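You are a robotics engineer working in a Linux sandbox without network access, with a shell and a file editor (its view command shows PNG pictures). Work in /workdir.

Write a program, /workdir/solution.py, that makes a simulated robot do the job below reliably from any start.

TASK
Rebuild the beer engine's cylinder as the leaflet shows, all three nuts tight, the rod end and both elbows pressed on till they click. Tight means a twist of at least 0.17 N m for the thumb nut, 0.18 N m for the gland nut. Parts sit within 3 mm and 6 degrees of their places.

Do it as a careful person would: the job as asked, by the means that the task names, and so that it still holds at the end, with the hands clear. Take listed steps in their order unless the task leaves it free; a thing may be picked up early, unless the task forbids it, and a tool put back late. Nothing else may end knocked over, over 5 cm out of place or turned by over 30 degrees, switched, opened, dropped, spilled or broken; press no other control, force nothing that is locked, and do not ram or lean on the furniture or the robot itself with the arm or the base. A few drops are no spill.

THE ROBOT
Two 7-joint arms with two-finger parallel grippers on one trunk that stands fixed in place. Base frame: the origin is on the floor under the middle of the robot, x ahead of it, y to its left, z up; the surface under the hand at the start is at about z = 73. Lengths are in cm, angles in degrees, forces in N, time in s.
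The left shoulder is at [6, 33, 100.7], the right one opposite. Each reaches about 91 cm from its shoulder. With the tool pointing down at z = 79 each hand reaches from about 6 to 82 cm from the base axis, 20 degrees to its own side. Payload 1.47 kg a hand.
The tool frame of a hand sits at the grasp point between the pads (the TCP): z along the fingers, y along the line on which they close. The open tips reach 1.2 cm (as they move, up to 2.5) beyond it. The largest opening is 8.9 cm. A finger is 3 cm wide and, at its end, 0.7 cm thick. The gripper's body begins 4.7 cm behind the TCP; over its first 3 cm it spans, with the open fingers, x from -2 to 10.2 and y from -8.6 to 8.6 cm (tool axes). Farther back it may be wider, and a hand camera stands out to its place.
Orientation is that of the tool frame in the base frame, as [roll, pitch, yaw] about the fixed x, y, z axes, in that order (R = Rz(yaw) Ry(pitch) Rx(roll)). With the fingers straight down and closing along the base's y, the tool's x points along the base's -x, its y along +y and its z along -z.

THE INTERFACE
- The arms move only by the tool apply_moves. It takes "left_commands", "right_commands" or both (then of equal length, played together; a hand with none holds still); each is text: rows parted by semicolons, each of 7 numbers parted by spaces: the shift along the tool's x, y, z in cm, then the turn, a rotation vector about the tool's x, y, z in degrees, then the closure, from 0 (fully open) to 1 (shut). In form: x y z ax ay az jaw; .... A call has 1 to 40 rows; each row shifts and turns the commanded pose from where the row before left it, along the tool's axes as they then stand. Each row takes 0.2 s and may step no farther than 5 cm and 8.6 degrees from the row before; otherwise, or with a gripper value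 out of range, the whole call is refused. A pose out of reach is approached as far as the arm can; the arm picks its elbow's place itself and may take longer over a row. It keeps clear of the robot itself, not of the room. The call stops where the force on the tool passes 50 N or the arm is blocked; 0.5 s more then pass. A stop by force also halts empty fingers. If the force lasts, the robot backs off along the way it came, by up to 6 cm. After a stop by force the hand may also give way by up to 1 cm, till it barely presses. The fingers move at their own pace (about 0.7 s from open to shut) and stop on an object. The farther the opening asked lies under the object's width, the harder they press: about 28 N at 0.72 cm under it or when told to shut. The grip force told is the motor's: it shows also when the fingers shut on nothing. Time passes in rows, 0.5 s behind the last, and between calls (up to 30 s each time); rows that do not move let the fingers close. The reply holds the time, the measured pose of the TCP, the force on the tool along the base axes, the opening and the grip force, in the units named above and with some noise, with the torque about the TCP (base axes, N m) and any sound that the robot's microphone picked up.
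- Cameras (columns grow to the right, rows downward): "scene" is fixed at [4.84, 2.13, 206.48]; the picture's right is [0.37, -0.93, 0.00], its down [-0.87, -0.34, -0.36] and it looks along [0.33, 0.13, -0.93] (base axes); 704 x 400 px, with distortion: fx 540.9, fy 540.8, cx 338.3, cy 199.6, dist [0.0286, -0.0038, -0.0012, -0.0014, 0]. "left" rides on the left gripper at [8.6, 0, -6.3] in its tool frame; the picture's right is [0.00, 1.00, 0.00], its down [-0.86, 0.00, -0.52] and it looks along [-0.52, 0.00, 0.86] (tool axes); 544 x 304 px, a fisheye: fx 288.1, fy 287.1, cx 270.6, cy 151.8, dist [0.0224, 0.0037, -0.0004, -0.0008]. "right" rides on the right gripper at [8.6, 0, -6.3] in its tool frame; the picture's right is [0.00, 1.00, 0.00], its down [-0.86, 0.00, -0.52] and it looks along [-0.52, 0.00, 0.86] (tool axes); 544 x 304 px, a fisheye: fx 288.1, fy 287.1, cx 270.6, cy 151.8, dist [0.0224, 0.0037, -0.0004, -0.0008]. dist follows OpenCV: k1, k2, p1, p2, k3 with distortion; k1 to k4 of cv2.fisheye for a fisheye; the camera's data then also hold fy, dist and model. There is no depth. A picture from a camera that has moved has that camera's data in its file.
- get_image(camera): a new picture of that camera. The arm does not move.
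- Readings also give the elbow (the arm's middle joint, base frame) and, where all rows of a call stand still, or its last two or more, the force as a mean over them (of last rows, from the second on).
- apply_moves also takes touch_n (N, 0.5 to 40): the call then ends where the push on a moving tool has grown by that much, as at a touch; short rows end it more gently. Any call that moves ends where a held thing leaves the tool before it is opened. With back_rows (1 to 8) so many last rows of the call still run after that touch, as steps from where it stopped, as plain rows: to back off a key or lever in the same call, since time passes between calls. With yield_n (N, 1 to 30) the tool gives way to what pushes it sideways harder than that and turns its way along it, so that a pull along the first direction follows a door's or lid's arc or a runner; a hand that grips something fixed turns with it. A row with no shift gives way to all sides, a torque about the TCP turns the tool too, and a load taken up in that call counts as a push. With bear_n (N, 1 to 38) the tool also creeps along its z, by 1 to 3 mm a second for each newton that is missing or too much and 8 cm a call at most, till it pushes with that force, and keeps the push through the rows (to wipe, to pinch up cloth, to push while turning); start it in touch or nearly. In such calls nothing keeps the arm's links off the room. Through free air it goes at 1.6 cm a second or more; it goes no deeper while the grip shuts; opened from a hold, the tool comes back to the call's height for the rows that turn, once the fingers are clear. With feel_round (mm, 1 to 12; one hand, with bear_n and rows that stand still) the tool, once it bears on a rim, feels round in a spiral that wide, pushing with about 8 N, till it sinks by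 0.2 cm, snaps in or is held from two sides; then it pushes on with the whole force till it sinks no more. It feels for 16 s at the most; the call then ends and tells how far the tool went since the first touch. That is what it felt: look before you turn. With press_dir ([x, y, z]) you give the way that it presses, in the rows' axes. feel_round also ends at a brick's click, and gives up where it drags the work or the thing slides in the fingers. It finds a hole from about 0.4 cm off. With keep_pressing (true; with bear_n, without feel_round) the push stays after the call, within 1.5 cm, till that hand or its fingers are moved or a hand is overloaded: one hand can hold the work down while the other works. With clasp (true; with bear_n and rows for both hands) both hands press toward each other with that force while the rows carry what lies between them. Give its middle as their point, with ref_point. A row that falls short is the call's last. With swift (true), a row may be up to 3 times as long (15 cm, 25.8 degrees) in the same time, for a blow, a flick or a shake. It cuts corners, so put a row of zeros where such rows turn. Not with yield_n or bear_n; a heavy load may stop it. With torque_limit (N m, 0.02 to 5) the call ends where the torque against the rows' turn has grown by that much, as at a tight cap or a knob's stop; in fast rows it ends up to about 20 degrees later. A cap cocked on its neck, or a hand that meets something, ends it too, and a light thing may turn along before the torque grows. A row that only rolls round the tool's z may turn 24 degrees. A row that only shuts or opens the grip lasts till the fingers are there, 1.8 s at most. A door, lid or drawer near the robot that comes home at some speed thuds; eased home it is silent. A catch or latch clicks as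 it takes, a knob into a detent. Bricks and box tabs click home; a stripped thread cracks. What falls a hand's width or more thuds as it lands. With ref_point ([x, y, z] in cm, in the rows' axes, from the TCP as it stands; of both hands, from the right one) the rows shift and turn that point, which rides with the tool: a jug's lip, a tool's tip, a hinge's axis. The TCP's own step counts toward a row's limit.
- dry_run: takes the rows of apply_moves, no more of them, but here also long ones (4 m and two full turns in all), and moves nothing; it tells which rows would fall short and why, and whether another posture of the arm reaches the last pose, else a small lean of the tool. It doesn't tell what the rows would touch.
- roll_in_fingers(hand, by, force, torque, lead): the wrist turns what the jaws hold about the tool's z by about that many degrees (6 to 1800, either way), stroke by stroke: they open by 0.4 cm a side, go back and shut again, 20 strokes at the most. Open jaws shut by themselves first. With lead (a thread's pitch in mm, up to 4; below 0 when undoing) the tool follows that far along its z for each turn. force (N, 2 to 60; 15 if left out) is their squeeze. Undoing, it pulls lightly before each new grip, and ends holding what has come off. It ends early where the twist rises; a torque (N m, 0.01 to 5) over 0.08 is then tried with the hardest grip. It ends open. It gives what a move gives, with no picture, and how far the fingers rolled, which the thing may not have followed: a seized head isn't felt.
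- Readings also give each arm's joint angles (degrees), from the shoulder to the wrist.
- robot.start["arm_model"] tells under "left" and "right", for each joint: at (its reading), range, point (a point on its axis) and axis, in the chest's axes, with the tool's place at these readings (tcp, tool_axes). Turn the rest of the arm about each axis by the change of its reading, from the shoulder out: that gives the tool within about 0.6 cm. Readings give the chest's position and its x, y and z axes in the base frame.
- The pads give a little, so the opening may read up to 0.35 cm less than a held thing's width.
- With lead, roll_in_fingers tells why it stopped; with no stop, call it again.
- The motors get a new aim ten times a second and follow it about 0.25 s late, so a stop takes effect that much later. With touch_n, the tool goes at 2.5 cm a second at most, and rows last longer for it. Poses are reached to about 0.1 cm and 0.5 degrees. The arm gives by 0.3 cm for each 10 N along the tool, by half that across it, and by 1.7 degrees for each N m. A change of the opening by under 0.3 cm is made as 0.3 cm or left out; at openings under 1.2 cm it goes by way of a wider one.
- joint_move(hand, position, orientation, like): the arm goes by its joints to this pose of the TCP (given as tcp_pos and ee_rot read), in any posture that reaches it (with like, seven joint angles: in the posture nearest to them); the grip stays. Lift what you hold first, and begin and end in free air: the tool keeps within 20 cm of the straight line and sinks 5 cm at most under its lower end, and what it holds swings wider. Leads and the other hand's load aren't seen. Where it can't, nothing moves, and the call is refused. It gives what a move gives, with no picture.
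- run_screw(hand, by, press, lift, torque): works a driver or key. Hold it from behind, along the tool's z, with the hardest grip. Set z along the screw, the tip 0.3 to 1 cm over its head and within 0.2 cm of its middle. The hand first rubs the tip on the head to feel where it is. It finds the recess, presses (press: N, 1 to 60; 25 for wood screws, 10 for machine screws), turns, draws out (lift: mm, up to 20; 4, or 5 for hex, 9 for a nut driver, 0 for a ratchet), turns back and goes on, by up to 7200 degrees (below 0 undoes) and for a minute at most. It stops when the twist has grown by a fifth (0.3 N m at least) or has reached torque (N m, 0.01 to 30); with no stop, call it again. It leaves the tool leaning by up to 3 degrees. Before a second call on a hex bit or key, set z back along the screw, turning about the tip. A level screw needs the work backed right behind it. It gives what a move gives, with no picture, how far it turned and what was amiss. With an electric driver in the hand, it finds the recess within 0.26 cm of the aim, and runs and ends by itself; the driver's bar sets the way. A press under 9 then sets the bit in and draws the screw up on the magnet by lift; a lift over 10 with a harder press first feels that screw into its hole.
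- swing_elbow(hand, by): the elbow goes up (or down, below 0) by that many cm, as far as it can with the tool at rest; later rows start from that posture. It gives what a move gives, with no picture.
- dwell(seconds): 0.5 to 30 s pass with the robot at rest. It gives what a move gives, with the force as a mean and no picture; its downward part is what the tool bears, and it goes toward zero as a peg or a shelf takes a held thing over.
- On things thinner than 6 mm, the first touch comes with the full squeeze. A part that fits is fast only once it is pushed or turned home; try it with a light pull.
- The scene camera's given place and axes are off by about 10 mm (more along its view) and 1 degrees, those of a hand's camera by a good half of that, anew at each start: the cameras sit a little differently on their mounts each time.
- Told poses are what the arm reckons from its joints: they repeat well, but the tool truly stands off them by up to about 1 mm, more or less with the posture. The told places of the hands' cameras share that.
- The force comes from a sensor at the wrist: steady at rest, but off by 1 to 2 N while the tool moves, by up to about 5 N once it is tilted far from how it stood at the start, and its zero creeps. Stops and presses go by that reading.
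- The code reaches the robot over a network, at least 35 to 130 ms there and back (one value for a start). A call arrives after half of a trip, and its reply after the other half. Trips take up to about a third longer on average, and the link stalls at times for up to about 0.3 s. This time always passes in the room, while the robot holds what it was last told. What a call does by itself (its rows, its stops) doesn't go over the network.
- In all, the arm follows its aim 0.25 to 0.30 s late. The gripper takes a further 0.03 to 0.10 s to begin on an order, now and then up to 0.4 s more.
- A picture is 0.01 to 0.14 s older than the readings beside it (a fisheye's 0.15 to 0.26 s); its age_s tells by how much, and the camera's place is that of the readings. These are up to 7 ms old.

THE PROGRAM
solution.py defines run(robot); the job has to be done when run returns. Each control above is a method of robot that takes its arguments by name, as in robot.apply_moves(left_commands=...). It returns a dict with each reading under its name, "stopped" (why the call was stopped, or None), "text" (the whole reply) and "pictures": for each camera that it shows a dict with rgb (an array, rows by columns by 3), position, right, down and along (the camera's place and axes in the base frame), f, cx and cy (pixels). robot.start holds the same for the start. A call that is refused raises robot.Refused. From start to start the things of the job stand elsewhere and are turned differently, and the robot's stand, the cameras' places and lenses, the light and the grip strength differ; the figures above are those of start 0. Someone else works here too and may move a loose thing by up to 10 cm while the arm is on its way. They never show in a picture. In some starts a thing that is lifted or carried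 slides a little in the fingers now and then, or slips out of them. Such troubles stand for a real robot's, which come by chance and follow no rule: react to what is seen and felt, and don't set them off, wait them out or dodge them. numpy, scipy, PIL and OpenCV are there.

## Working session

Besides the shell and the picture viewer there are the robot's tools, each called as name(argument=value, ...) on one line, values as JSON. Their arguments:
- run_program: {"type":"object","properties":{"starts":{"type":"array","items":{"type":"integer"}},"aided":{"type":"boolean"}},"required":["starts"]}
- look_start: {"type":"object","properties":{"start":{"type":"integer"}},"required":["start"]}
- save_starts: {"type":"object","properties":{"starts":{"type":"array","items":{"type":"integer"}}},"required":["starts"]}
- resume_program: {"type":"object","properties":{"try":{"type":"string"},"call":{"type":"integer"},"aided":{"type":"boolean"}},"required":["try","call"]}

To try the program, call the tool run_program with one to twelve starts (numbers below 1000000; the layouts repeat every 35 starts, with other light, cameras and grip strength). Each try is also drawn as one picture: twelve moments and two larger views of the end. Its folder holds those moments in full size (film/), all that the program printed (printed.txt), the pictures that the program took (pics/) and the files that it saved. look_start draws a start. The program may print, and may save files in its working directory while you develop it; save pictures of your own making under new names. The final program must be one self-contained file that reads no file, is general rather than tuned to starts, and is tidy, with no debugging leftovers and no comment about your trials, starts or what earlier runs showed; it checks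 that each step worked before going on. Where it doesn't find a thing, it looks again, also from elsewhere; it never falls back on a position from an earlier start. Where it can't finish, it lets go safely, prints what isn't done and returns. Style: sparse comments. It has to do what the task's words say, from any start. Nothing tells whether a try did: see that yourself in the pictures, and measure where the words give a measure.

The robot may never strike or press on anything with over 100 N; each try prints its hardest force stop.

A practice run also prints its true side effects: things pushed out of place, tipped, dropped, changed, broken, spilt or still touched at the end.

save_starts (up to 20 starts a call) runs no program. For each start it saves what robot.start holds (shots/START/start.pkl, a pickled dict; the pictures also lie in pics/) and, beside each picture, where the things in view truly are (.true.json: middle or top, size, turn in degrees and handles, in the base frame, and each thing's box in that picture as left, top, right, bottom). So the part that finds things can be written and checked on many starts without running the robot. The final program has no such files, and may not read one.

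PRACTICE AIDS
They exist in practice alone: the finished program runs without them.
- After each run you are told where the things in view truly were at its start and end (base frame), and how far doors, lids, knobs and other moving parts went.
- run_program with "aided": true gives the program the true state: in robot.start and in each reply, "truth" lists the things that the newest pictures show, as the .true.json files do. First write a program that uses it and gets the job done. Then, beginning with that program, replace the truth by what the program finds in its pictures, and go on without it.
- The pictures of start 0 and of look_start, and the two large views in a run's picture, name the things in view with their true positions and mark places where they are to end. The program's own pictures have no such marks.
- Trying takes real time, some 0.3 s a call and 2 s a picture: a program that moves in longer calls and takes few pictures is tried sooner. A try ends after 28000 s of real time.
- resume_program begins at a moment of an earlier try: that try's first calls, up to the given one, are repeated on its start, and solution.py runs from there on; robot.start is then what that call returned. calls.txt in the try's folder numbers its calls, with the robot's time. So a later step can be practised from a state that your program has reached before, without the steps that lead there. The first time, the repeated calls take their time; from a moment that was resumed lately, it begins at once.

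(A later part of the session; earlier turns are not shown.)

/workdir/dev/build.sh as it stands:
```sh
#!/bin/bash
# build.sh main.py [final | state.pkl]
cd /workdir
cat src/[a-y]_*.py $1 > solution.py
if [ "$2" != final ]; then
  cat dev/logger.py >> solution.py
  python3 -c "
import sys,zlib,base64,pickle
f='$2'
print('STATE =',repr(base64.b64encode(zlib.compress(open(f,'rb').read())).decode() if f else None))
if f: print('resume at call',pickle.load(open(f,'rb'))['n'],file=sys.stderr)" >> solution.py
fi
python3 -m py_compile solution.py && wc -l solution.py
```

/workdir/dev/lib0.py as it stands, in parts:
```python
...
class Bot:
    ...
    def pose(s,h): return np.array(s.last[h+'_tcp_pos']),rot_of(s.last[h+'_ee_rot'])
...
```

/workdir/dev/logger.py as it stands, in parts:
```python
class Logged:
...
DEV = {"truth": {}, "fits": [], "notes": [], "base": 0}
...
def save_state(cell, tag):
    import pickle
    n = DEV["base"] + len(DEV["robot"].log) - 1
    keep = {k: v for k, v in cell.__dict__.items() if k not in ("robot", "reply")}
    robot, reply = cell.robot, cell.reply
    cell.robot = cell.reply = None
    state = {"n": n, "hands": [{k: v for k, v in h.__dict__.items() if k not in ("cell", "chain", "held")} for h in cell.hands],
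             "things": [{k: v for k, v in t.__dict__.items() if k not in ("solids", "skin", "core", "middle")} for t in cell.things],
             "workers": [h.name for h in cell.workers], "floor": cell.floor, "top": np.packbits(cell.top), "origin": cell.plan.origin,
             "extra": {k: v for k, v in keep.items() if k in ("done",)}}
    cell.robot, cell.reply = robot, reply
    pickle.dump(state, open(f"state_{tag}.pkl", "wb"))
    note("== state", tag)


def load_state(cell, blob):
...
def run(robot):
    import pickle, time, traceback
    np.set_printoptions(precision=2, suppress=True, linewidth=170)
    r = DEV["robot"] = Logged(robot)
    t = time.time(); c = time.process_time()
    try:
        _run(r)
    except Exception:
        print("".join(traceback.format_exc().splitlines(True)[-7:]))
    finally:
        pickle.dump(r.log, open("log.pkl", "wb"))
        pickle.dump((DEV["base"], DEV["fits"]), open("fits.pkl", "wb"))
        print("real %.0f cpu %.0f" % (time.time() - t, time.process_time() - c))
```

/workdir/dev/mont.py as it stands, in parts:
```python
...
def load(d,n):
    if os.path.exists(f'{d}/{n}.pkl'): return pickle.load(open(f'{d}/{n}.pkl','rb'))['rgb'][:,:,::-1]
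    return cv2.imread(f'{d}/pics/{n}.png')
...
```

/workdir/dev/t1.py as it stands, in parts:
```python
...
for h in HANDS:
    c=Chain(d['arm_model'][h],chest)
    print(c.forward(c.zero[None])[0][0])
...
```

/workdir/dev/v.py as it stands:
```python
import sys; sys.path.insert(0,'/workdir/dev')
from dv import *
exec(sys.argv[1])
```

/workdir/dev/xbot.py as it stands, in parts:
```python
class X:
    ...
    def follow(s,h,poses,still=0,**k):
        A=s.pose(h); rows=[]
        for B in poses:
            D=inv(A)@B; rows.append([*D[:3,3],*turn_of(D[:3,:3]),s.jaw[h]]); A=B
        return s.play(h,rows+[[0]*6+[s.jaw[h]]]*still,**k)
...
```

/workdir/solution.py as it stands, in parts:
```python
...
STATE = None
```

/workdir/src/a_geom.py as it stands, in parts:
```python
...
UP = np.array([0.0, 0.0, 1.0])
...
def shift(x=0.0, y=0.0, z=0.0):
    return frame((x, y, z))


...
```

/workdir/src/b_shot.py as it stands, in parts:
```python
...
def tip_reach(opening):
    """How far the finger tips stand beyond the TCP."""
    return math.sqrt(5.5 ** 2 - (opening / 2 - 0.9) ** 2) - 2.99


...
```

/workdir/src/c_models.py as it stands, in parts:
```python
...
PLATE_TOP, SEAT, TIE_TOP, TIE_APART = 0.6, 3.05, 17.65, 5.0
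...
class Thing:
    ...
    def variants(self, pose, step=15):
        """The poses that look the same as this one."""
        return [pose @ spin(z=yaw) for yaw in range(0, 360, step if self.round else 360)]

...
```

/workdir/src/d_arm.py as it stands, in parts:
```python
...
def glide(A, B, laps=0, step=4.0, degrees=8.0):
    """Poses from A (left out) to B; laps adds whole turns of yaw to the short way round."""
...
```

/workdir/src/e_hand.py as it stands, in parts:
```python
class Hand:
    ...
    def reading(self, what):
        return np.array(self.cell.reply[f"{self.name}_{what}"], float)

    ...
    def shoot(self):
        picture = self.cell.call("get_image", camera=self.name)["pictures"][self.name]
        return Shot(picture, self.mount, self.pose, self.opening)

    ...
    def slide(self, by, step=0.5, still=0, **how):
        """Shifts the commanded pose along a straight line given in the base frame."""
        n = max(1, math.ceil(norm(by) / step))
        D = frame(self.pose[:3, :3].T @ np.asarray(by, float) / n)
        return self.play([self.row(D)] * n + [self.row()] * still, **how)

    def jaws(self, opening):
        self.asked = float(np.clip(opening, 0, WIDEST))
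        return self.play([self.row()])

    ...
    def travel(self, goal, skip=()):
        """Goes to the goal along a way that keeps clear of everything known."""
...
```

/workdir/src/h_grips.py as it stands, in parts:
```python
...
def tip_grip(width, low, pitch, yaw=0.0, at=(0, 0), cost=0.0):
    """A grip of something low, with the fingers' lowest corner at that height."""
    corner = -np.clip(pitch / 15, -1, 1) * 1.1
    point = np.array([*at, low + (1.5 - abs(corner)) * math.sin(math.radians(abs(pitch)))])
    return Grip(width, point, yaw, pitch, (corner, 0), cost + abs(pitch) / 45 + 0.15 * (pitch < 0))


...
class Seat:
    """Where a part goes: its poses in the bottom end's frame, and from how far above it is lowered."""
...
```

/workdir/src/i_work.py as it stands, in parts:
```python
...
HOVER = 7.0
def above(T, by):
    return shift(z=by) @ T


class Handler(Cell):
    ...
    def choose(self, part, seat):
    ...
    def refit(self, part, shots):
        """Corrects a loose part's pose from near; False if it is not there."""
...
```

```bash
cd /workdir && python3 dev/v.py "
ims=[];labs=[]
for i in range(4):
  for j in range(3):
    c=pickle.load(open(f'runs/004_start0/leaf_{i}_{j}.pkl','rb'))
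    ims.append(cv2.resize(c['rgb'][...,::-1],None,fx=1.15,fy=1.15,interpolation=cv2.INTER_CUBIC)[::-1,::-1]); labs.append(f'{i}_{j}')
tile(ims,labels=labs)"
```

```text
(no output)
```

View /tmp/m.png

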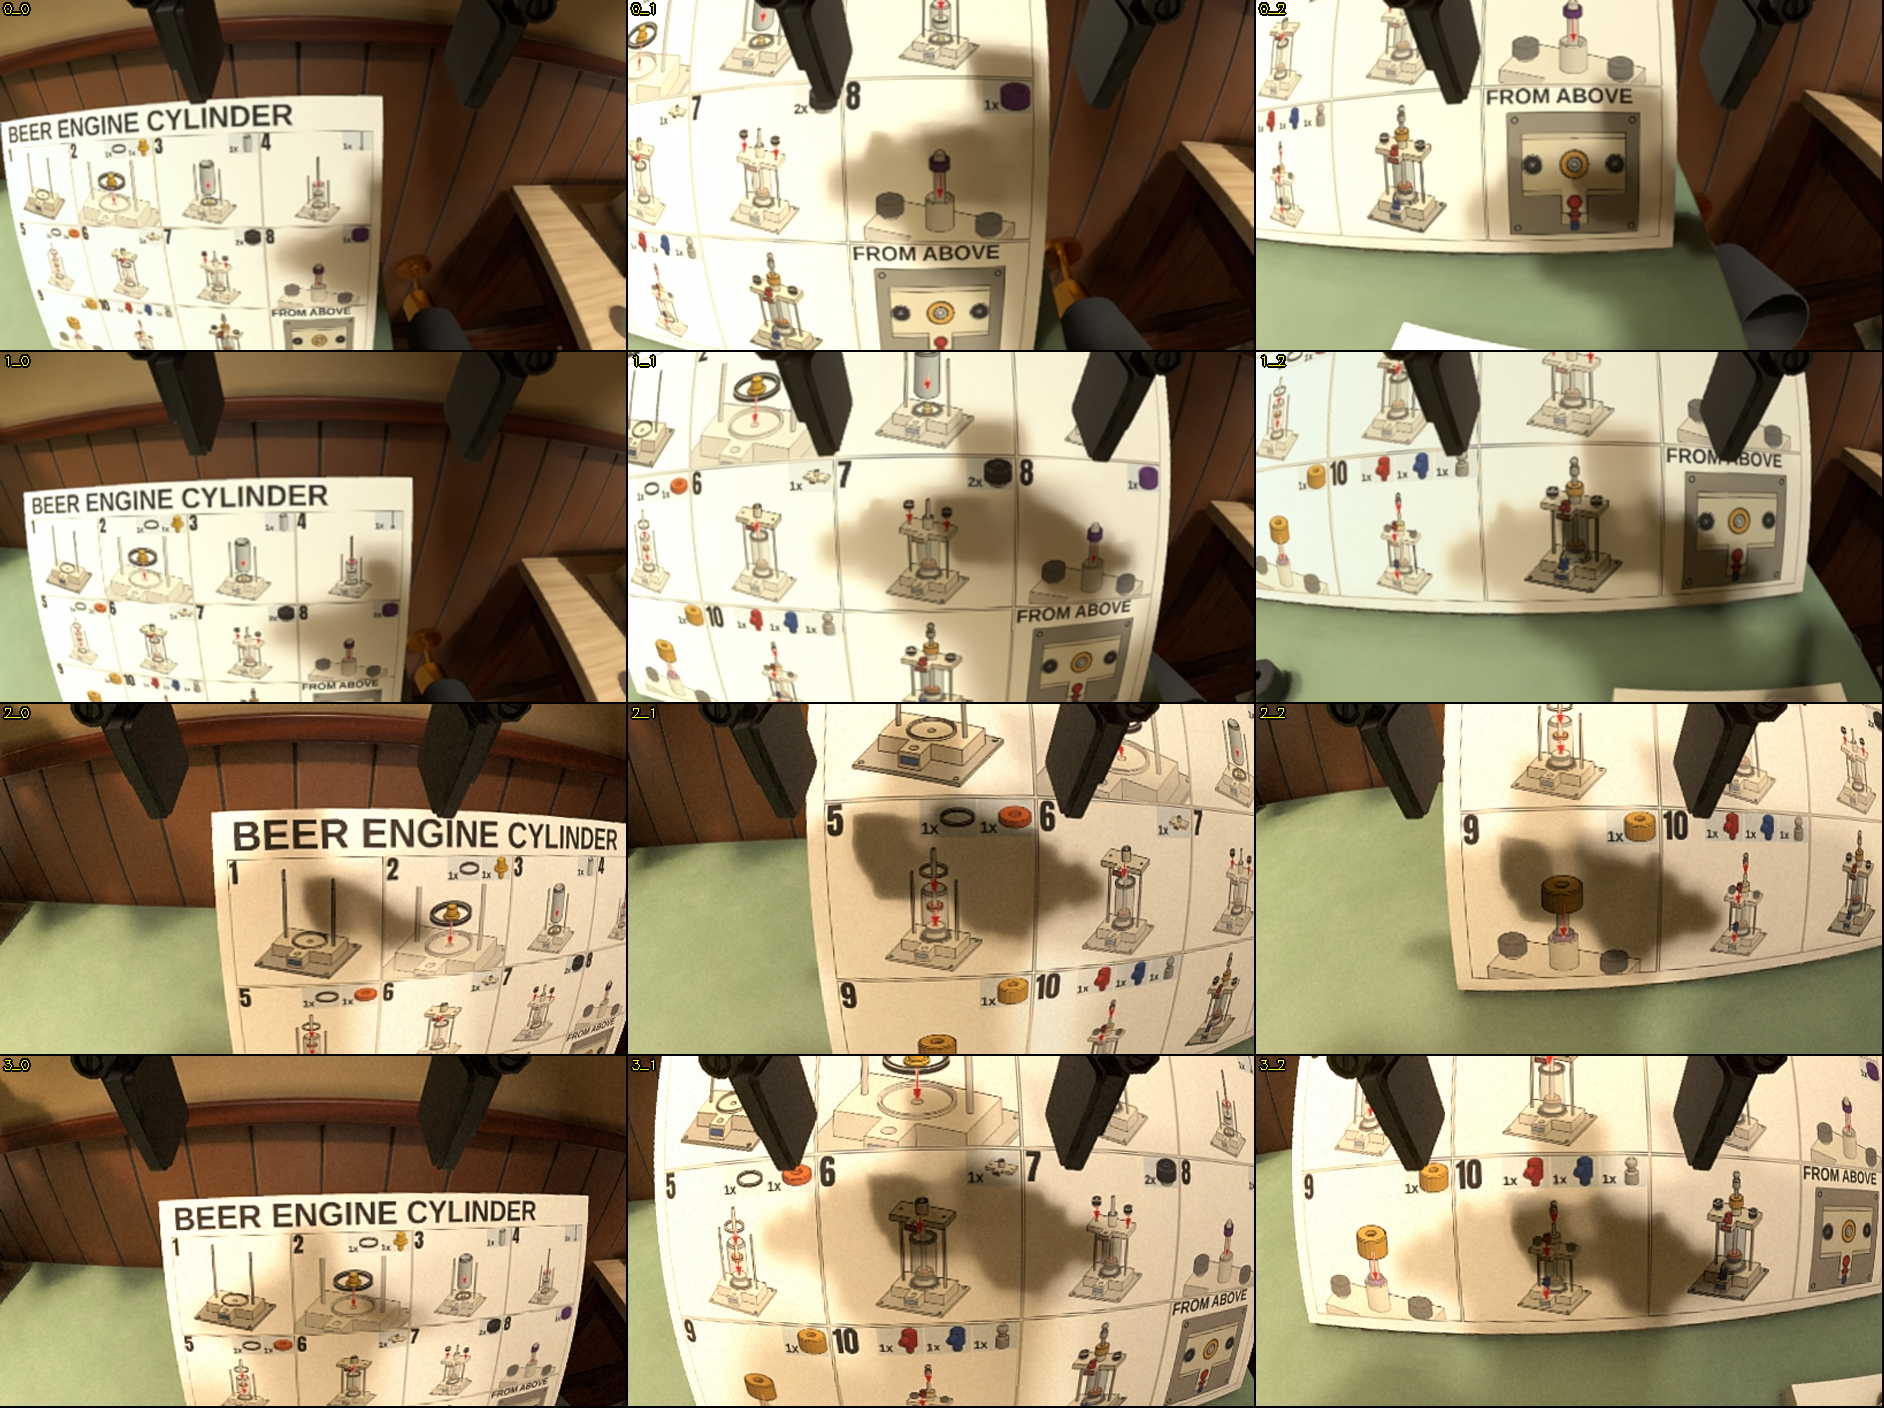

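```bash
cd /workdir && python3 dev/v.py "
def cr(n,x0,y0,x1,y1,f):
    c=pickle.load(open(f'runs/004_start0/leaf_{n}.pkl','rb'))['rgb'][::-1,::-1,::-1]
    return cv2.resize(c[y0:y1,x0:x1],None,fx=f,fy=f,interpolation=cv2.INTER_LANCZOS4)
log=load_log('009')
def cp(i,x0,y0,x1,y1,f):
    c=log[i][2]['pictures']['left']['rgb'][::-1,::-1,::-1]
    return cv2.resize(c[y0:y1,x0:x1],None,fx=f,fy=f,interpolation=cv2.INTER_LANCZOS4)
ims=[cr('1_1',50,0,170,100,5),cr('1_1',200,0,320,100,5),cr('1_2',220,70,340,220,4),cp(106,225,115,335,215,5),cp(103,225,40,335,160,5),cp(84,225,115,335,215,5),cr('2_1',220,120,320,240,4)]
tile(ims)"
```

```text
(no output)
```

View /tmp/m.png

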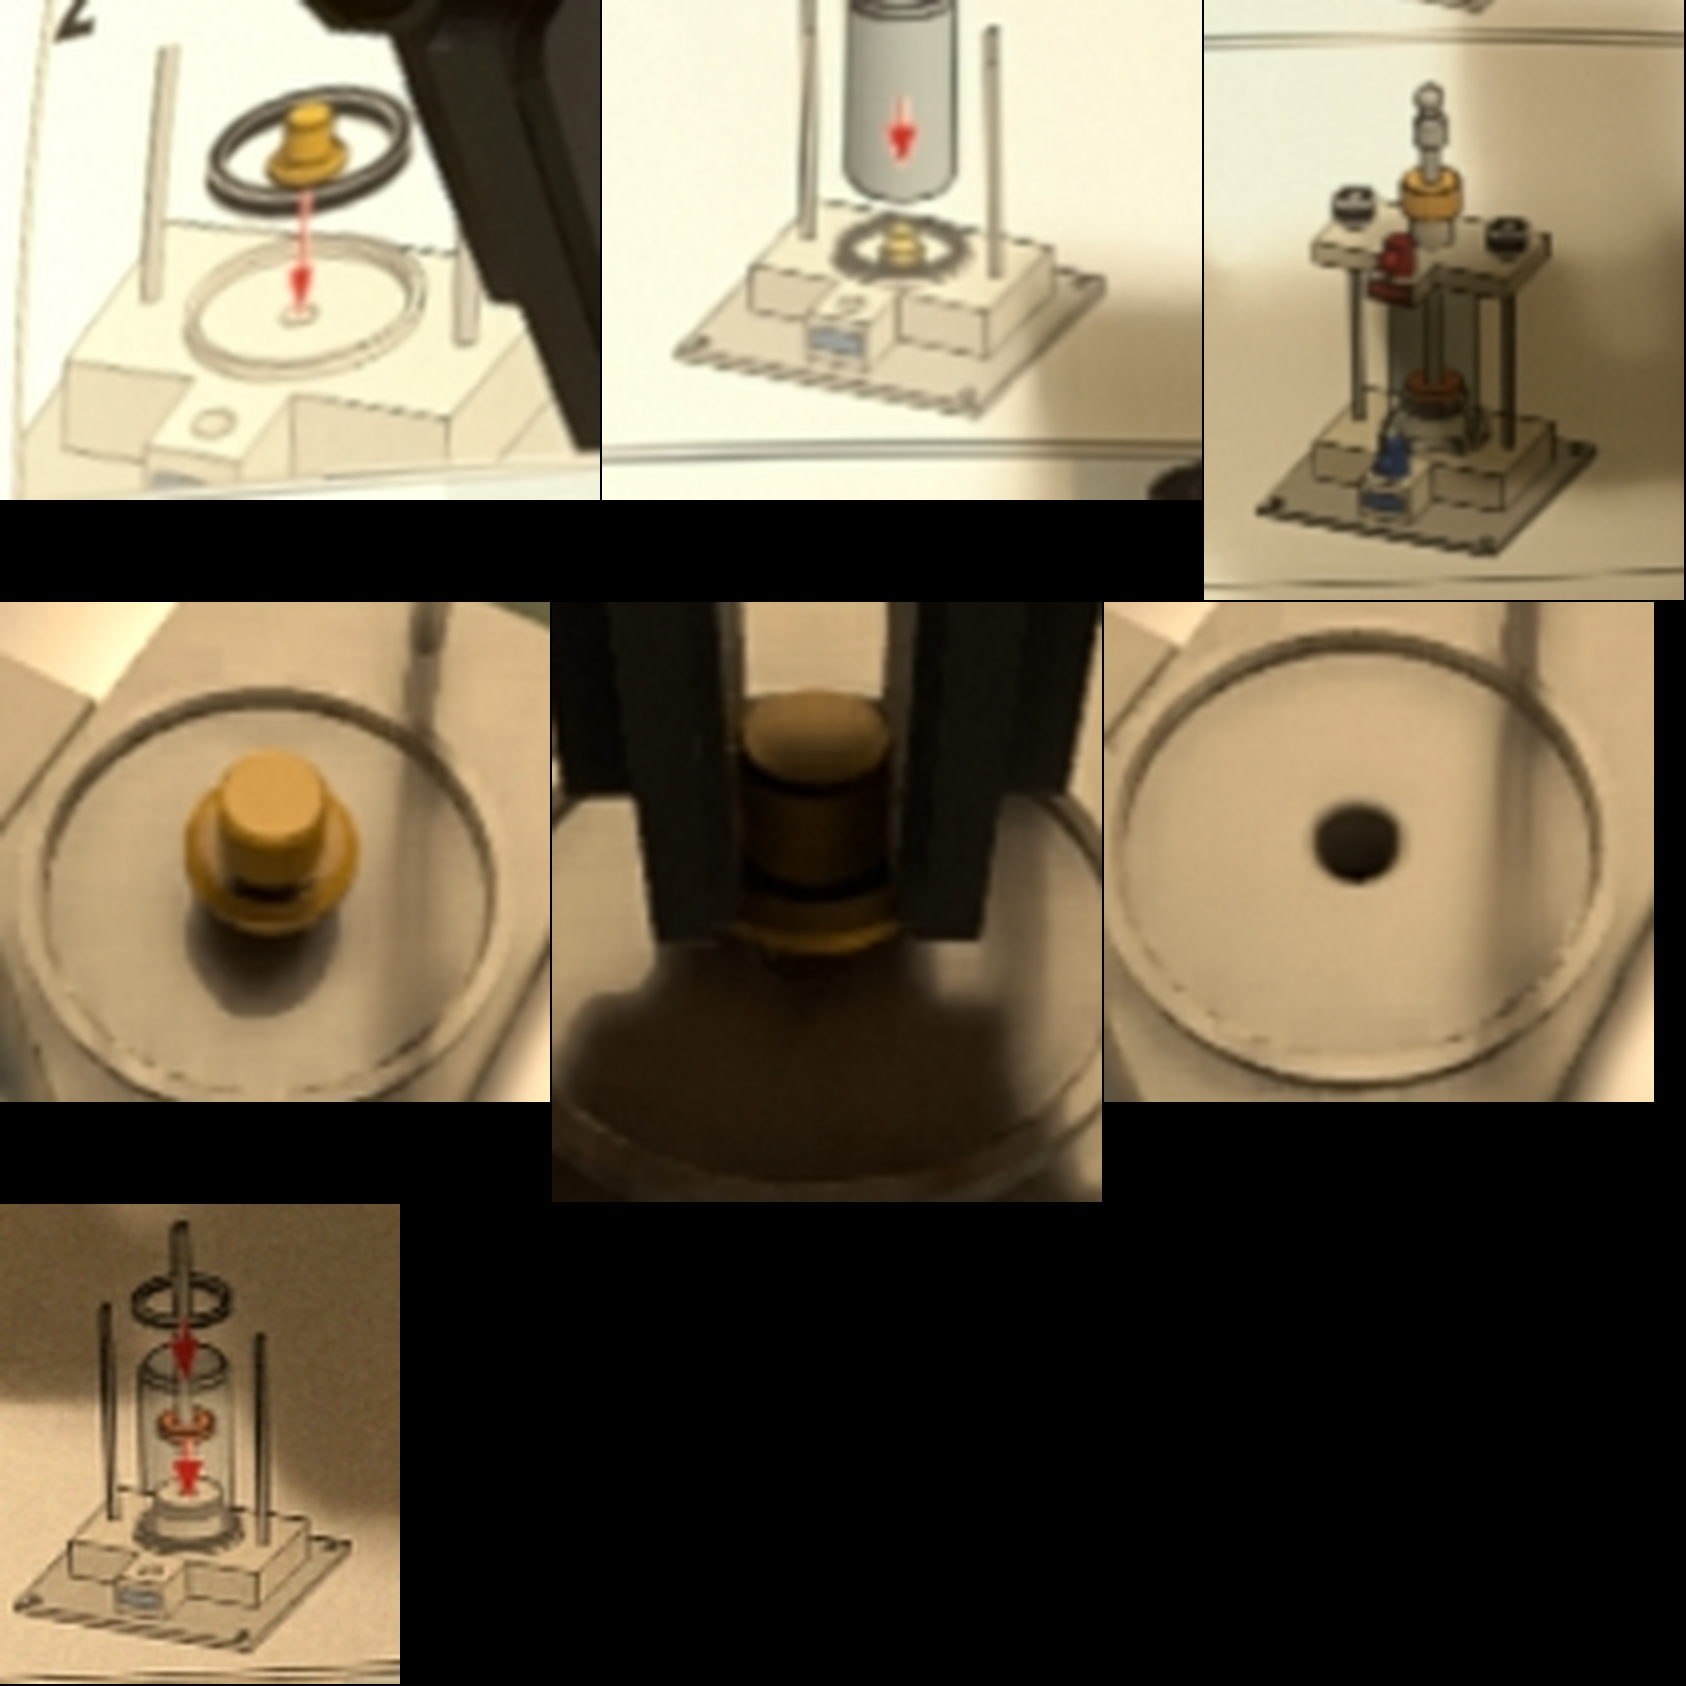

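```bash
cd /workdir && python3 dev/v.py "
log=load_log('009'); h='left'
C=pose_of(log[0][2],h); q0=np.array(log[0][2][h+'_joint angles'])
for i,(n,kw,r) in enumerate(log):
    if n!='apply_moves' or h+'_commands' not in kw: continue
    rows=np.array([[float(v) for v in x.split()] for x in kw[h+'_commands'].split(';')])
    for x in rows: C=C@frame(x[:3],turn(x[3:6]))
    M=pose_of(r,h); q=np.array(r[h+'_joint angles'])
    if r['stopped']: C[2,3]=M[2,3]
    if 38<i<125: print(i,len(rows),'err',(M[:3,3]-C[:3,3]).round(2),turn_of(M[:3,:3]@C[:3,:3].T).round(1),'dq',(q-q0).round(1),'S' if r['stopped'] else '')
    q0=q
" | head -70
```

```text
40 1 err [-0.03 -0.06  0.06] [ 0.3 -0.   0.1] dq [ 0.   0.1 -0.1  0.   0.  -0.1 -0.1] 
41 13 err [-0.04  0.06 -0.05] [0.2 0.1 0.2] dq [  3.   53.9  23.   13.3  23.3 -62.6  89.2] 
43 2 err [-0.08  0.09 -0.04] [ 0.1  0.2 -0.1] dq [-0.3  5.   0.4  1.1  1.  -6.3 -1.2] 
44 2 err [-0.06  0.03 -0.01] [-0.   0.3  0.1] dq [ 0.1  0.1 -0.1 -0.1  0.1  0.1  0.5] 
45 2 err [-0.05  0.12  0.01] [0.1 0.  0.2] dq [ 0.1 -0.2 -0.2  0.3 -1.  -0.3  0.8] 
46 2 err [-0.02  0.05 -0.05] [-0.1  0.1 -0.1] dq [-0.2  0.4  0.3 -0.3  1.   0.1 -1.3] 
47 2 err [-0.05  0.06 -0.  ] [-0.3  0.2  0. ] dq [ 0.  -0.4 -0.1  0.2  0.   0.1  0.5] 
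48 17 err [-0.09  0.08  0.03] [-0.1  0.   0.2] dq [-0.1  6.1  0.5  0.3  0.2 -6.4  0.1] 
49 1 err [-0.09  0.08  0.05] [-0.1  0.   0.2] dq [ 0.  -0.1  0.   0.   0.   0.   0. ] 
50 1 err [-0.09  0.09  0.04] [-0.1  0.   0.2] dq [0. 0. 0. 0. 0. 0. 0.] 
51 3 err [-0.11  0.07  0.02] [-0.   0.1 -0.1] dq [  0.  -11.2  -0.4  -1.5  -1.6  13.    0.4] 
52 1 err [-0.1   0.06  0.02] [-0.   0.1 -0.1] dq [ 0.   0.1  0.  -0.1  0.   0.   0. ] 
53 3 err [-0.11  0.02 -0.01] [0.1 0.2 0. ] dq [0.  0.  0.  0.  0.  0.  0.5] 
55 2 err [-0.12  0.09  0.  ] [0.1 0.2 0.1] dq [-0.3  5.1  0.3  1.3  1.  -6.6 -0.9] 
56 2 err [-0.1   0.01 -0.  ] [0.1 0.2 0.1] dq [ 0.1  0.1  0.  -0.1 -0.1 -0.1  0.2] 
57 2 err [-0.09  0.09 -0.01] [0.1 0.2 0.3] dq [-0.1 -0.1  0.   0.2  0.1  0.  -0.2] 
58 2 err [-0.13  0.09 -0.01] [ 0.   0.2 -0. ] dq [ 0.   0.   0.1  0.  -0.1  0.  -0.3] 
59 2 err [-0.09  0.03  0.  ] [0.  0.2 0.1] dq [ 0.1  0.1 -0.1 -0.2  0.   0.   0.5] 
60 16 err [-0.09  0.06  0.03] [0.  0.2 0.3] dq [-0.5  6.   0.6  0.3  1.2 -6.2 -1. ] 
61 1 err [-0.09  0.06  0.05] [0.  0.2 0.3] dq [ 0.  -0.1  0.   0.   0.   0.   0. ] 
62 1 err [-0.09  0.06  0.06] [0.  0.1 0.3] dq [0. 0. 0. 0. 0. 0. 0.] 
63 3 err [-0.08  0.11  0.02] [ 0.   0.  -0.1] dq [  0.  -11.4  -0.4  -1.   -2.1  12.4   1.1] 
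64 1 err [-0.09  0.11  0.  ] [ 0.   0.1 -0.1] dq [0.  0.  0.  0.  0.  0.1 0. ] 
65 3 err [-0.03  0.07 -0.03] [0.  0.  0.1] dq [ 0.1  0.1  0.1 -0.2  0.   0.   0.6] 
67 2 err [-0.11  0.17  0.05] [0.  0.  0.3] dq [-0.3  5.   0.2  1.3  0.8 -6.2 -0.8] 
68 2 err [-0.12  0.04  0.05] [-0.   0.  -0.1] dq [ 0.1  0.4  0.2 -0.3  0.  -0.1 -0.3] 
69 2 err [-0.12  0.07  0.04] [-0.   0.   0.1] dq [-0.1 -0.1 -0.2  0.1  0.   0.   0.3] 
70 2 err [-0.12  0.08  0.02] [-0.   0.   0.2] dq [0.  0.  0.  0.  0.  0.  0.1] 
71 17 err [-0.12  0.09  0.01] [-0.   0.  -0.1] dq [-0.4  6.1  0.7  0.2  1.  -6.2 -1.3] 
72 1 err [-0.13  0.09  0.  ] [-0.   0.  -0.1] dq [0. 0. 0. 0. 0. 0. 0.] 
73 7 err [-0.06  0.09 -0.03] [-0.   0.  -0.1] dq [ 0.  -5.1 -0.3 -0.3 -0.9  5.3  0.7] 
74 18 err [-0.07  0.08 -0.04] [-0.   0.2 -0.1] dq [ -1.7  18.3  -3.2 -31.9   3.6  14.2 -66.5] 
76 2 err [-0.1   0.08 -0.01] [ 0.3  0.1 -0.1] dq [ 0.3  1.  -0.1  0.4 -0.3 -1.7  0.4] 
77 2 err [-0.14  0.09  0.04] [-0.1 -0.1  0. ] dq [-0.6 -0.2  0.4  0.3  0.7 -0.4 -0.7] 
78 2 err [-0.1   0.02 -0.  ] [-0. -0.  0.] dq [ 0.2  0.5 -0.1 -0.7 -0.2  0.7  0.3] 
79 2 err [-0.07  0.09 -0.07] [-0.1  0.1  0.2] dq [-0.2 -0.1  0.   0.1  0.  -0.1 -0.2] 
80 10 err [0.   0.09 0.  ] [-0.   0.2  0.1] dq [-0.1  0.6  0.2 -0.1  0.1 -0.5 -0.1] S
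82 1 err [0.   0.09 0.  ] [-0.   0.2  0.2] dq [ 0.   0.   0.   0.   0.  -0.1  0. ] 
83 8 err [-0.01  0.12  0.  ] [-0.1  0.1  0.2] dq [ 0.1 -7.1 -0.3 -2.2 -1.6  9.4  1.1] 
85 1 err [-0.02  0.11 -0.02] [-0.   0.2  0.1] dq [0. 0. 0. 0. 0. 0. 0.] 
86 31 err [-0.11  0.13  0.04] [-0.  -0.1  0. ] dq [-19.4 -18.3 -11.1  27.2  -5.4  -7.8 137.7] 
88 2 err [-0.08  0.05  0.07] [ 0.   0.3 -0.1] dq [-1.1  4.1  0.2  2.6  5.3 -7.7 -5.1] 
89 2 err [-0.1   0.14  0.08] [ 0.  -0.1 -0.2] dq [-0.2 -0.3 -0.1  0.7  0.1 -1.  -0.3] 
90 2 err [-0.07  0.06  0.12] [ 0.1  0.1 -0.4] dq [ 0.2  0.3  0.1 -0.6 -0.1  1.   0.4] 
91 2 err [-0.05  0.16  0.03] [-0.2  0.  -0. ] dq [-0.3  0.1 -0.1  0.2  0.8 -0.5 -0.5] 
92 2 err [-0.03  0.11  0.05] [ 0.2 -0.1 -0.2] dq [ 0.4 -0.3  0.   0.2 -1.4 -0.1  1. ] 
93 17 err [-0.04  0.13  0.08] [ 0.2  0.2 -0.3] dq [ 3.5  6.1 -2.9  0.2  6.1 -5.1 -4.6] 
94 1 err [-0.05  0.14  0.08] [-0.1 -0.2 -0.3] dq [-0.4 -0.2  0.2  0.3  0.7 -0.4 -0.8] 
95 7 err [-0.07  0.13  0.13] [-0.1 -0.2 -0.3] dq [ 0.9 -5.  -1.5 -0.5 -4.1  5.   3. ] 
96 33 err [-0.16  0.16  0.06] [ 0.2 -0.2 -0.1] dq [  17.2   17.4   14.7  -28.8   -1.6   11.4 -130.4] 
98 2 err [-0.18  0.1  -0.02] [ 0.1  0.2 -0.3] dq [-0.4  1.1  0.5  0.1  0.6 -0.9 -0.9] 
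99 2 err [-0.15  0.15  0.03] [-0.  -0.2 -0.1] dq [ 0.2 -0.5 -0.3  0.6 -0.2 -0.9  0.6] 
100 2 err [-0.16  0.12  0.06] [ 0.1 -0.  -0.2] dq [-0.1  0.3  0.2 -0.6 -0.1  0.9 -0.2] 
101 2 err [-0.17  0.09  0.1 ] [ 0.2  0.2 -0.2] dq [0.  0.  0.  0.  0.1 0.  0. ] 
102 17 err [-0.04  0.11  0.  ] [ 0.2  0.2 -0.2] dq [-0.2  1.   0.1 -0.1  0.1 -0.9 -0.1] S
104 1 err [-0.1   0.17  0.  ] [ 0.2  0.2 -0.2] dq [ 0.  -0.2  0.   0.2  0.   0.  -0.1] 
105 8 err [-0.2   0.1  -0.05] [ 0.2  0.2 -0.2] dq [ 0.1 -6.7 -0.1 -2.9 -1.5  9.5  1.1] 
107 1 err [-0.19  0.09 -0.03] [ 0.2  0.2 -0.2] dq [0. 0. 0. 0. 0. 0. 0.] 
108 18 err [ 0.    0.12 -0.  ] [ 0.1  0.1 -0.3] dq [-22.3 -14.7 -18.2  14.3  -0.4   0.2  34.5] 
110 2 err [-0.04  0.19  0.  ] [ 0.2  0.1 -0.2] dq [-0.5  3.3  0.4  2.4  2.1 -5.3 -1.5] 
111 2 err [0.   0.15 0.04] [ 0.4 -0.  -0.2] dq [ 0.1  0.   0.1  0.  -0.1  0.   0.2] 
112 2 err [0.06 0.14 0.08] [-0.1 -0.1 -0.3] dq [-0.3  0.2  0.  -0.2  1.   0.3 -1. ] 
113 2 err [0.   0.16 0.02] [ 0.  -0.2 -0.3] dq [ 0.2 -0.2  0.   0.4 -0.9 -0.5  0.8] 
114 2 err [0.03 0.09 0.1 ] [ 0.2 -0.2 -0.4] dq [ 0.1 -0.1  0.  -0.2 -0.1  0.2  0.2] 
115 17 err [-0.    0.15  0.05] [ 0.1  0.1 -0.4] dq [ 2.1  4.7 -2.4  1.5  4.3 -4.8 -3.3] 
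116 1 err [0.01 0.14 0.06] [ 0.  -0.  -0.4] dq [0.  0.  0.1 0.  0.  0.  0. ] 
117 7 err [0.02 0.16 0.03] [ 0.1  0.  -0.4] dq [ 0.6 -3.5 -0.7 -1.5 -2.8  4.5  1.9] 
118 23 err [-0.11  0.13 -0.03] [ 0.1  0.1 -0.3] dq [ 20.7   8.3  19.6 -18.6  -3.1   9.1 -46.8] 
120 3 err [-0.17  0.15 -0.01] [ 0.1  0.1 -0.2] dq [-0.1  0.5  0.2  1.2  0.1 -1.6  0. ] 
121 2 err [-0.15  0.12 -0.02] [ 0.1  0.2 -0. ] dq [ 0.   0.2  0.  -0.2  0.   0.1  0. ] 
```

```bash
cd /workdir && python3 - <<'EOF'
import re
s=open('dev/logger.py').read()
s=s.replace('''state = {"n": n,''','''state = {"n": n, "model": robot.start["arm_model"],''')
s=s.replace('''    r = DEV["robot"] = Logged(robot)
''','''    r = DEV["robot"] = Logged(robot)
    if STATE:
        import base64, zlib
        r.start = dict(r.start, arm_model=pickle.loads(zlib.decompress(base64.b64decode(STATE)))["model"])
        r.log[0] = ("start", {}, r.start)
''')
s+='''

def true(name):
    return [(t["centre"], t["foot_top_z"], t["yaw"], t["tilt"], t["size"]) for t in DEV.get("last", []) if t["name"].endswith(name)]
'''
open('dev/logger.py','w').write(s)
import pickle,glob
m=pickle.load(open('runs/009_start35/log.pkl','rb'))[0][2]['arm_model']
for f in glob.glob('runs/009_start35/state_*.pkl'):
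    d=pickle.load(open(f,'rb')); d['model']=m; pickle.dump(d,open(f,'wb')); print(f,d['n'])
EOF
cat > dev/x1.py <<'EOF'


def run(robot):
    cell = Handler(robot)
    load_state(cell, STATE)
    P = lambda name: next(p for p in cell.parts if p.name == name)
    ring = P("barrel seal")
    move = cell.choose(ring, Seat([shift(z=SEAT)], 1.0))
    hand = move.hand
    hand.jaws(7.0)
    hand.travel(move.take @ shift(z=-HOVER))
    cell.refit(ring, [hand.shoot()])
    take = min((T @ move.grip.pose for T in ring.variants(ring.pose, 1)), key=lambda T: abs(T - move.take)[:3, :3].sum())
    hand.follow(glide(hand.pose, take @ shift(z=-1)), still=1)
    hand.slide(-1.6 * UP, 0.1, touch_n=3)
    print("bench at tip", hand.pose[2, 3] - tip_reach(hand.opening), hand.opening, cell.reply["stopped"] is not None)
    hand.follow(glide(hand.pose, above(take, 0.1)), still=1)
    hand.shoot()
    for w in (5.6, 5.3, 5.0, 4.7, 4.4):
        hand.jaws(w)
        print(w, hand.opening, hand.reading("grasp_force"), hand.force, true("barrel seal")[0])
        hand.shoot()
    hand.slide(3 * UP, still=1)
    hand.shoot()
    print("up", hand.opening, hand.reading("grasp_force"), true("barrel seal")[0])
    hand.slide(-2.9 * UP, still=1)
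    hand.jaws(7)
    hand.follow(glide(hand.pose, take @ shift(z=-HOVER)), still=1)
    cell.refit(ring, [hand.shoot()])
    grip = tip_grip(1.0, 0.1, 0, 0, (0, 2.44))
    take = min((T @ grip.pose for T in ring.variants(ring.pose, 1)), key=lambda T: abs(T - move.take)[:3, :3].sum())
    hand.jaws(2.0)
    hand.follow(glide(hand.pose, take @ shift(z=-2)), still=1)
    hand.follow(glide(hand.pose, take, step=0.2), still=1, touch_n=3)
    hand.shoot()
    for w in (1.3, 0.9, 0.5, 0.1):
        hand.jaws(w)
        print(w, hand.opening, hand.reading("grasp_force"), hand.force, true("barrel seal")[0])
        hand.shoot()
    hand.slide(3 * UP, still=1)
    hand.shoot()
    print("up", hand.opening, hand.reading("grasp_force"), true("barrel seal")[0])
EOF
bash dev/build.sh dev/x1.py runs/009_start35/state_survey.pkl
```

```text
runs/009_start35/state_piston.pkl 152
runs/009_start35/state_valve.pkl 106
runs/009_start35/state_ring.pkl 84
runs/009_start35/state_survey.pkl 38
runs/009_start35/state_barrel.pkl 128
1694 solution.pyresume at call 38
```

resume_program(try="009_start35", call=38, aided=true)

```text
start 35: the program ran to its end; ended at 102 s after 37 calls; force stops 0; side effects: cyl seal is still touched; picture: runs/010_start35/film.png
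truly, at the start (base frame, cm): inlet valve middle [47.2, 40.0, 74.4], turned -147.0 degrees; barrel seal middle [41.7, 14.6, 73.3], turned 73.0 degrees; barrel seal middle [57.6, 29.5, 73.3], turned -148.0 degrees; cylinder barrel middle [51.0, 47.3, 78.9], turned 37.0 degrees; piston middle [47.4, 28.6, 83.5], turned -165.0 degrees; piston flap middle [65.4, 31.5, 73.4], turned -110.0 degrees; top end middle [64.4, -8.4, 75.2], turned -97.0 degrees; rod seal middle [41.6, 36.3, 73.5], turned -23.0 degrees; thumb nut middle [52.0, -2.4, 73.9], turned -12.0 degrees; thumb nut middle [67.3, 16.7, 73.9], turned -175.0 degrees; gland nut middle [39.5, -9.5, 74.0], turned -113.0 degrees; rod end middle [42.1, 7.8, 73.9], turned 0.0 degrees; inlet elbow middle [40.5, -18.9, 73.7], turned -121.0 degrees; outlet elbow middle [31.7, 30.3, 73.7], turned 5.0 degrees
truly, at the end (base frame, cm): inlet valve middle [47.2, 40.0, 74.4], turned -147.0 degrees; barrel seal middle [41.5, 14.7, 76.4], turned 76.0 degrees; barrel seal middle [57.6, 29.5, 73.3], turned -148.0 degrees; cylinder barrel middle [51.0, 47.3, 78.9], turned 37.0 degrees; piston middle [47.4, 28.6, 83.5], turned -165.0 degrees; piston flap middle [65.4, 31.5, 73.4], turned -110.0 degrees; top end middle [64.4, -8.4, 75.2], turned -97.0 degrees; rod seal middle [41.6, 36.3, 73.5], turned -23.0 degrees; thumb nut middle [52.0, -2.4, 73.9], turned -12.0 degrees; thumb nut middle [67.3, 16.7, 73.9], turned -175.0 degrees; gland nut middle [39.5, -9.5, 74.0], turned -113.0 degrees; rod end middle [42.1, 7.8, 73.9], turned 0.0 degrees; inlet elbow middle [40.5, -18.9, 73.7], turned -121.0 degrees; outlet elbow middle [31.7, 30.3, 73.7], turned 5.0 degrees; cylinder leaflet middle [84.3, 4.7, 86.3], turned -87.0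 degrees
bench at tip 73.01067272706823 6.99 True
5.6 5.7 1.0 [0.4 0.4 0. ] ([41.7, 14.6, 73.4], [73.0, 73.7], 73.0, 0, [5.9, 5.9, 0.7])
5.3 5.33 1.1 [ 0.3  0.1 -0.1] ([41.7, 14.6, 73.4], [73.0, 73.7], 73.0, 0, [5.9, 5.9, 0.7])
5.0 5.0 1.0 [ 0.7  0.4 -0.3] ([41.7, 14.6, 73.4], [73.0, 73.7], 74.0, 0, [5.9, 5.9, 0.7])
4.7 4.66 1.8 [0.3 0.5 1.1] ([41.7, 14.6, 73.4], [73.0, 73.7], 74.0, 0, [5.9, 5.9, 0.7])
4.4 4.4 1.2 [-0.1  0.2  2. ] ([41.7, 14.6, 73.3], [73.0, 73.7], 74.0, 0, [5.9, 5.9, 0.7])
up 4.37 0.1 ([41.6, 14.6, 73.3], [73.0, 73.7], 75.0, 0, [5.9, 5.9, 0.7])
1.3 1.29 0.1 [0.3 0.  0.1] ([41.6, 14.6, 73.3], [73.0, 73.7], 75.0, 0, [5.9, 5.9, 0.7])
0.9 0.96 0.0 [0.3 0.  0. ] ([41.6, 14.7, 73.3], [73.0, 73.7], 75.0, 0, [5.9, 5.9, 0.7])
0.5 0.93 19.6 [0.3 0.1 0.1] ([41.6, 14.7, 73.4], [73.0, 73.7], 76.0, 0, [5.9, 5.9, 0.7])
0.1 0.93 19.1 [0.5 0.  0. ] ([41.6, 14.7, 73.4], [73.0, 73.7], 76.0, 0, [5.9, 5.9, 0.7])
up 0.93 18.9 ([41.5, 14.7, 76.4], [76.0, 76.7], 76.0, 0, [5.9, 5.9, 0.7])
real 55 cpu 1
```

```bash
cd /workdir && python3 dev/v.py "show_pics('010',f=0.7)"
```

```text
(no output)
```

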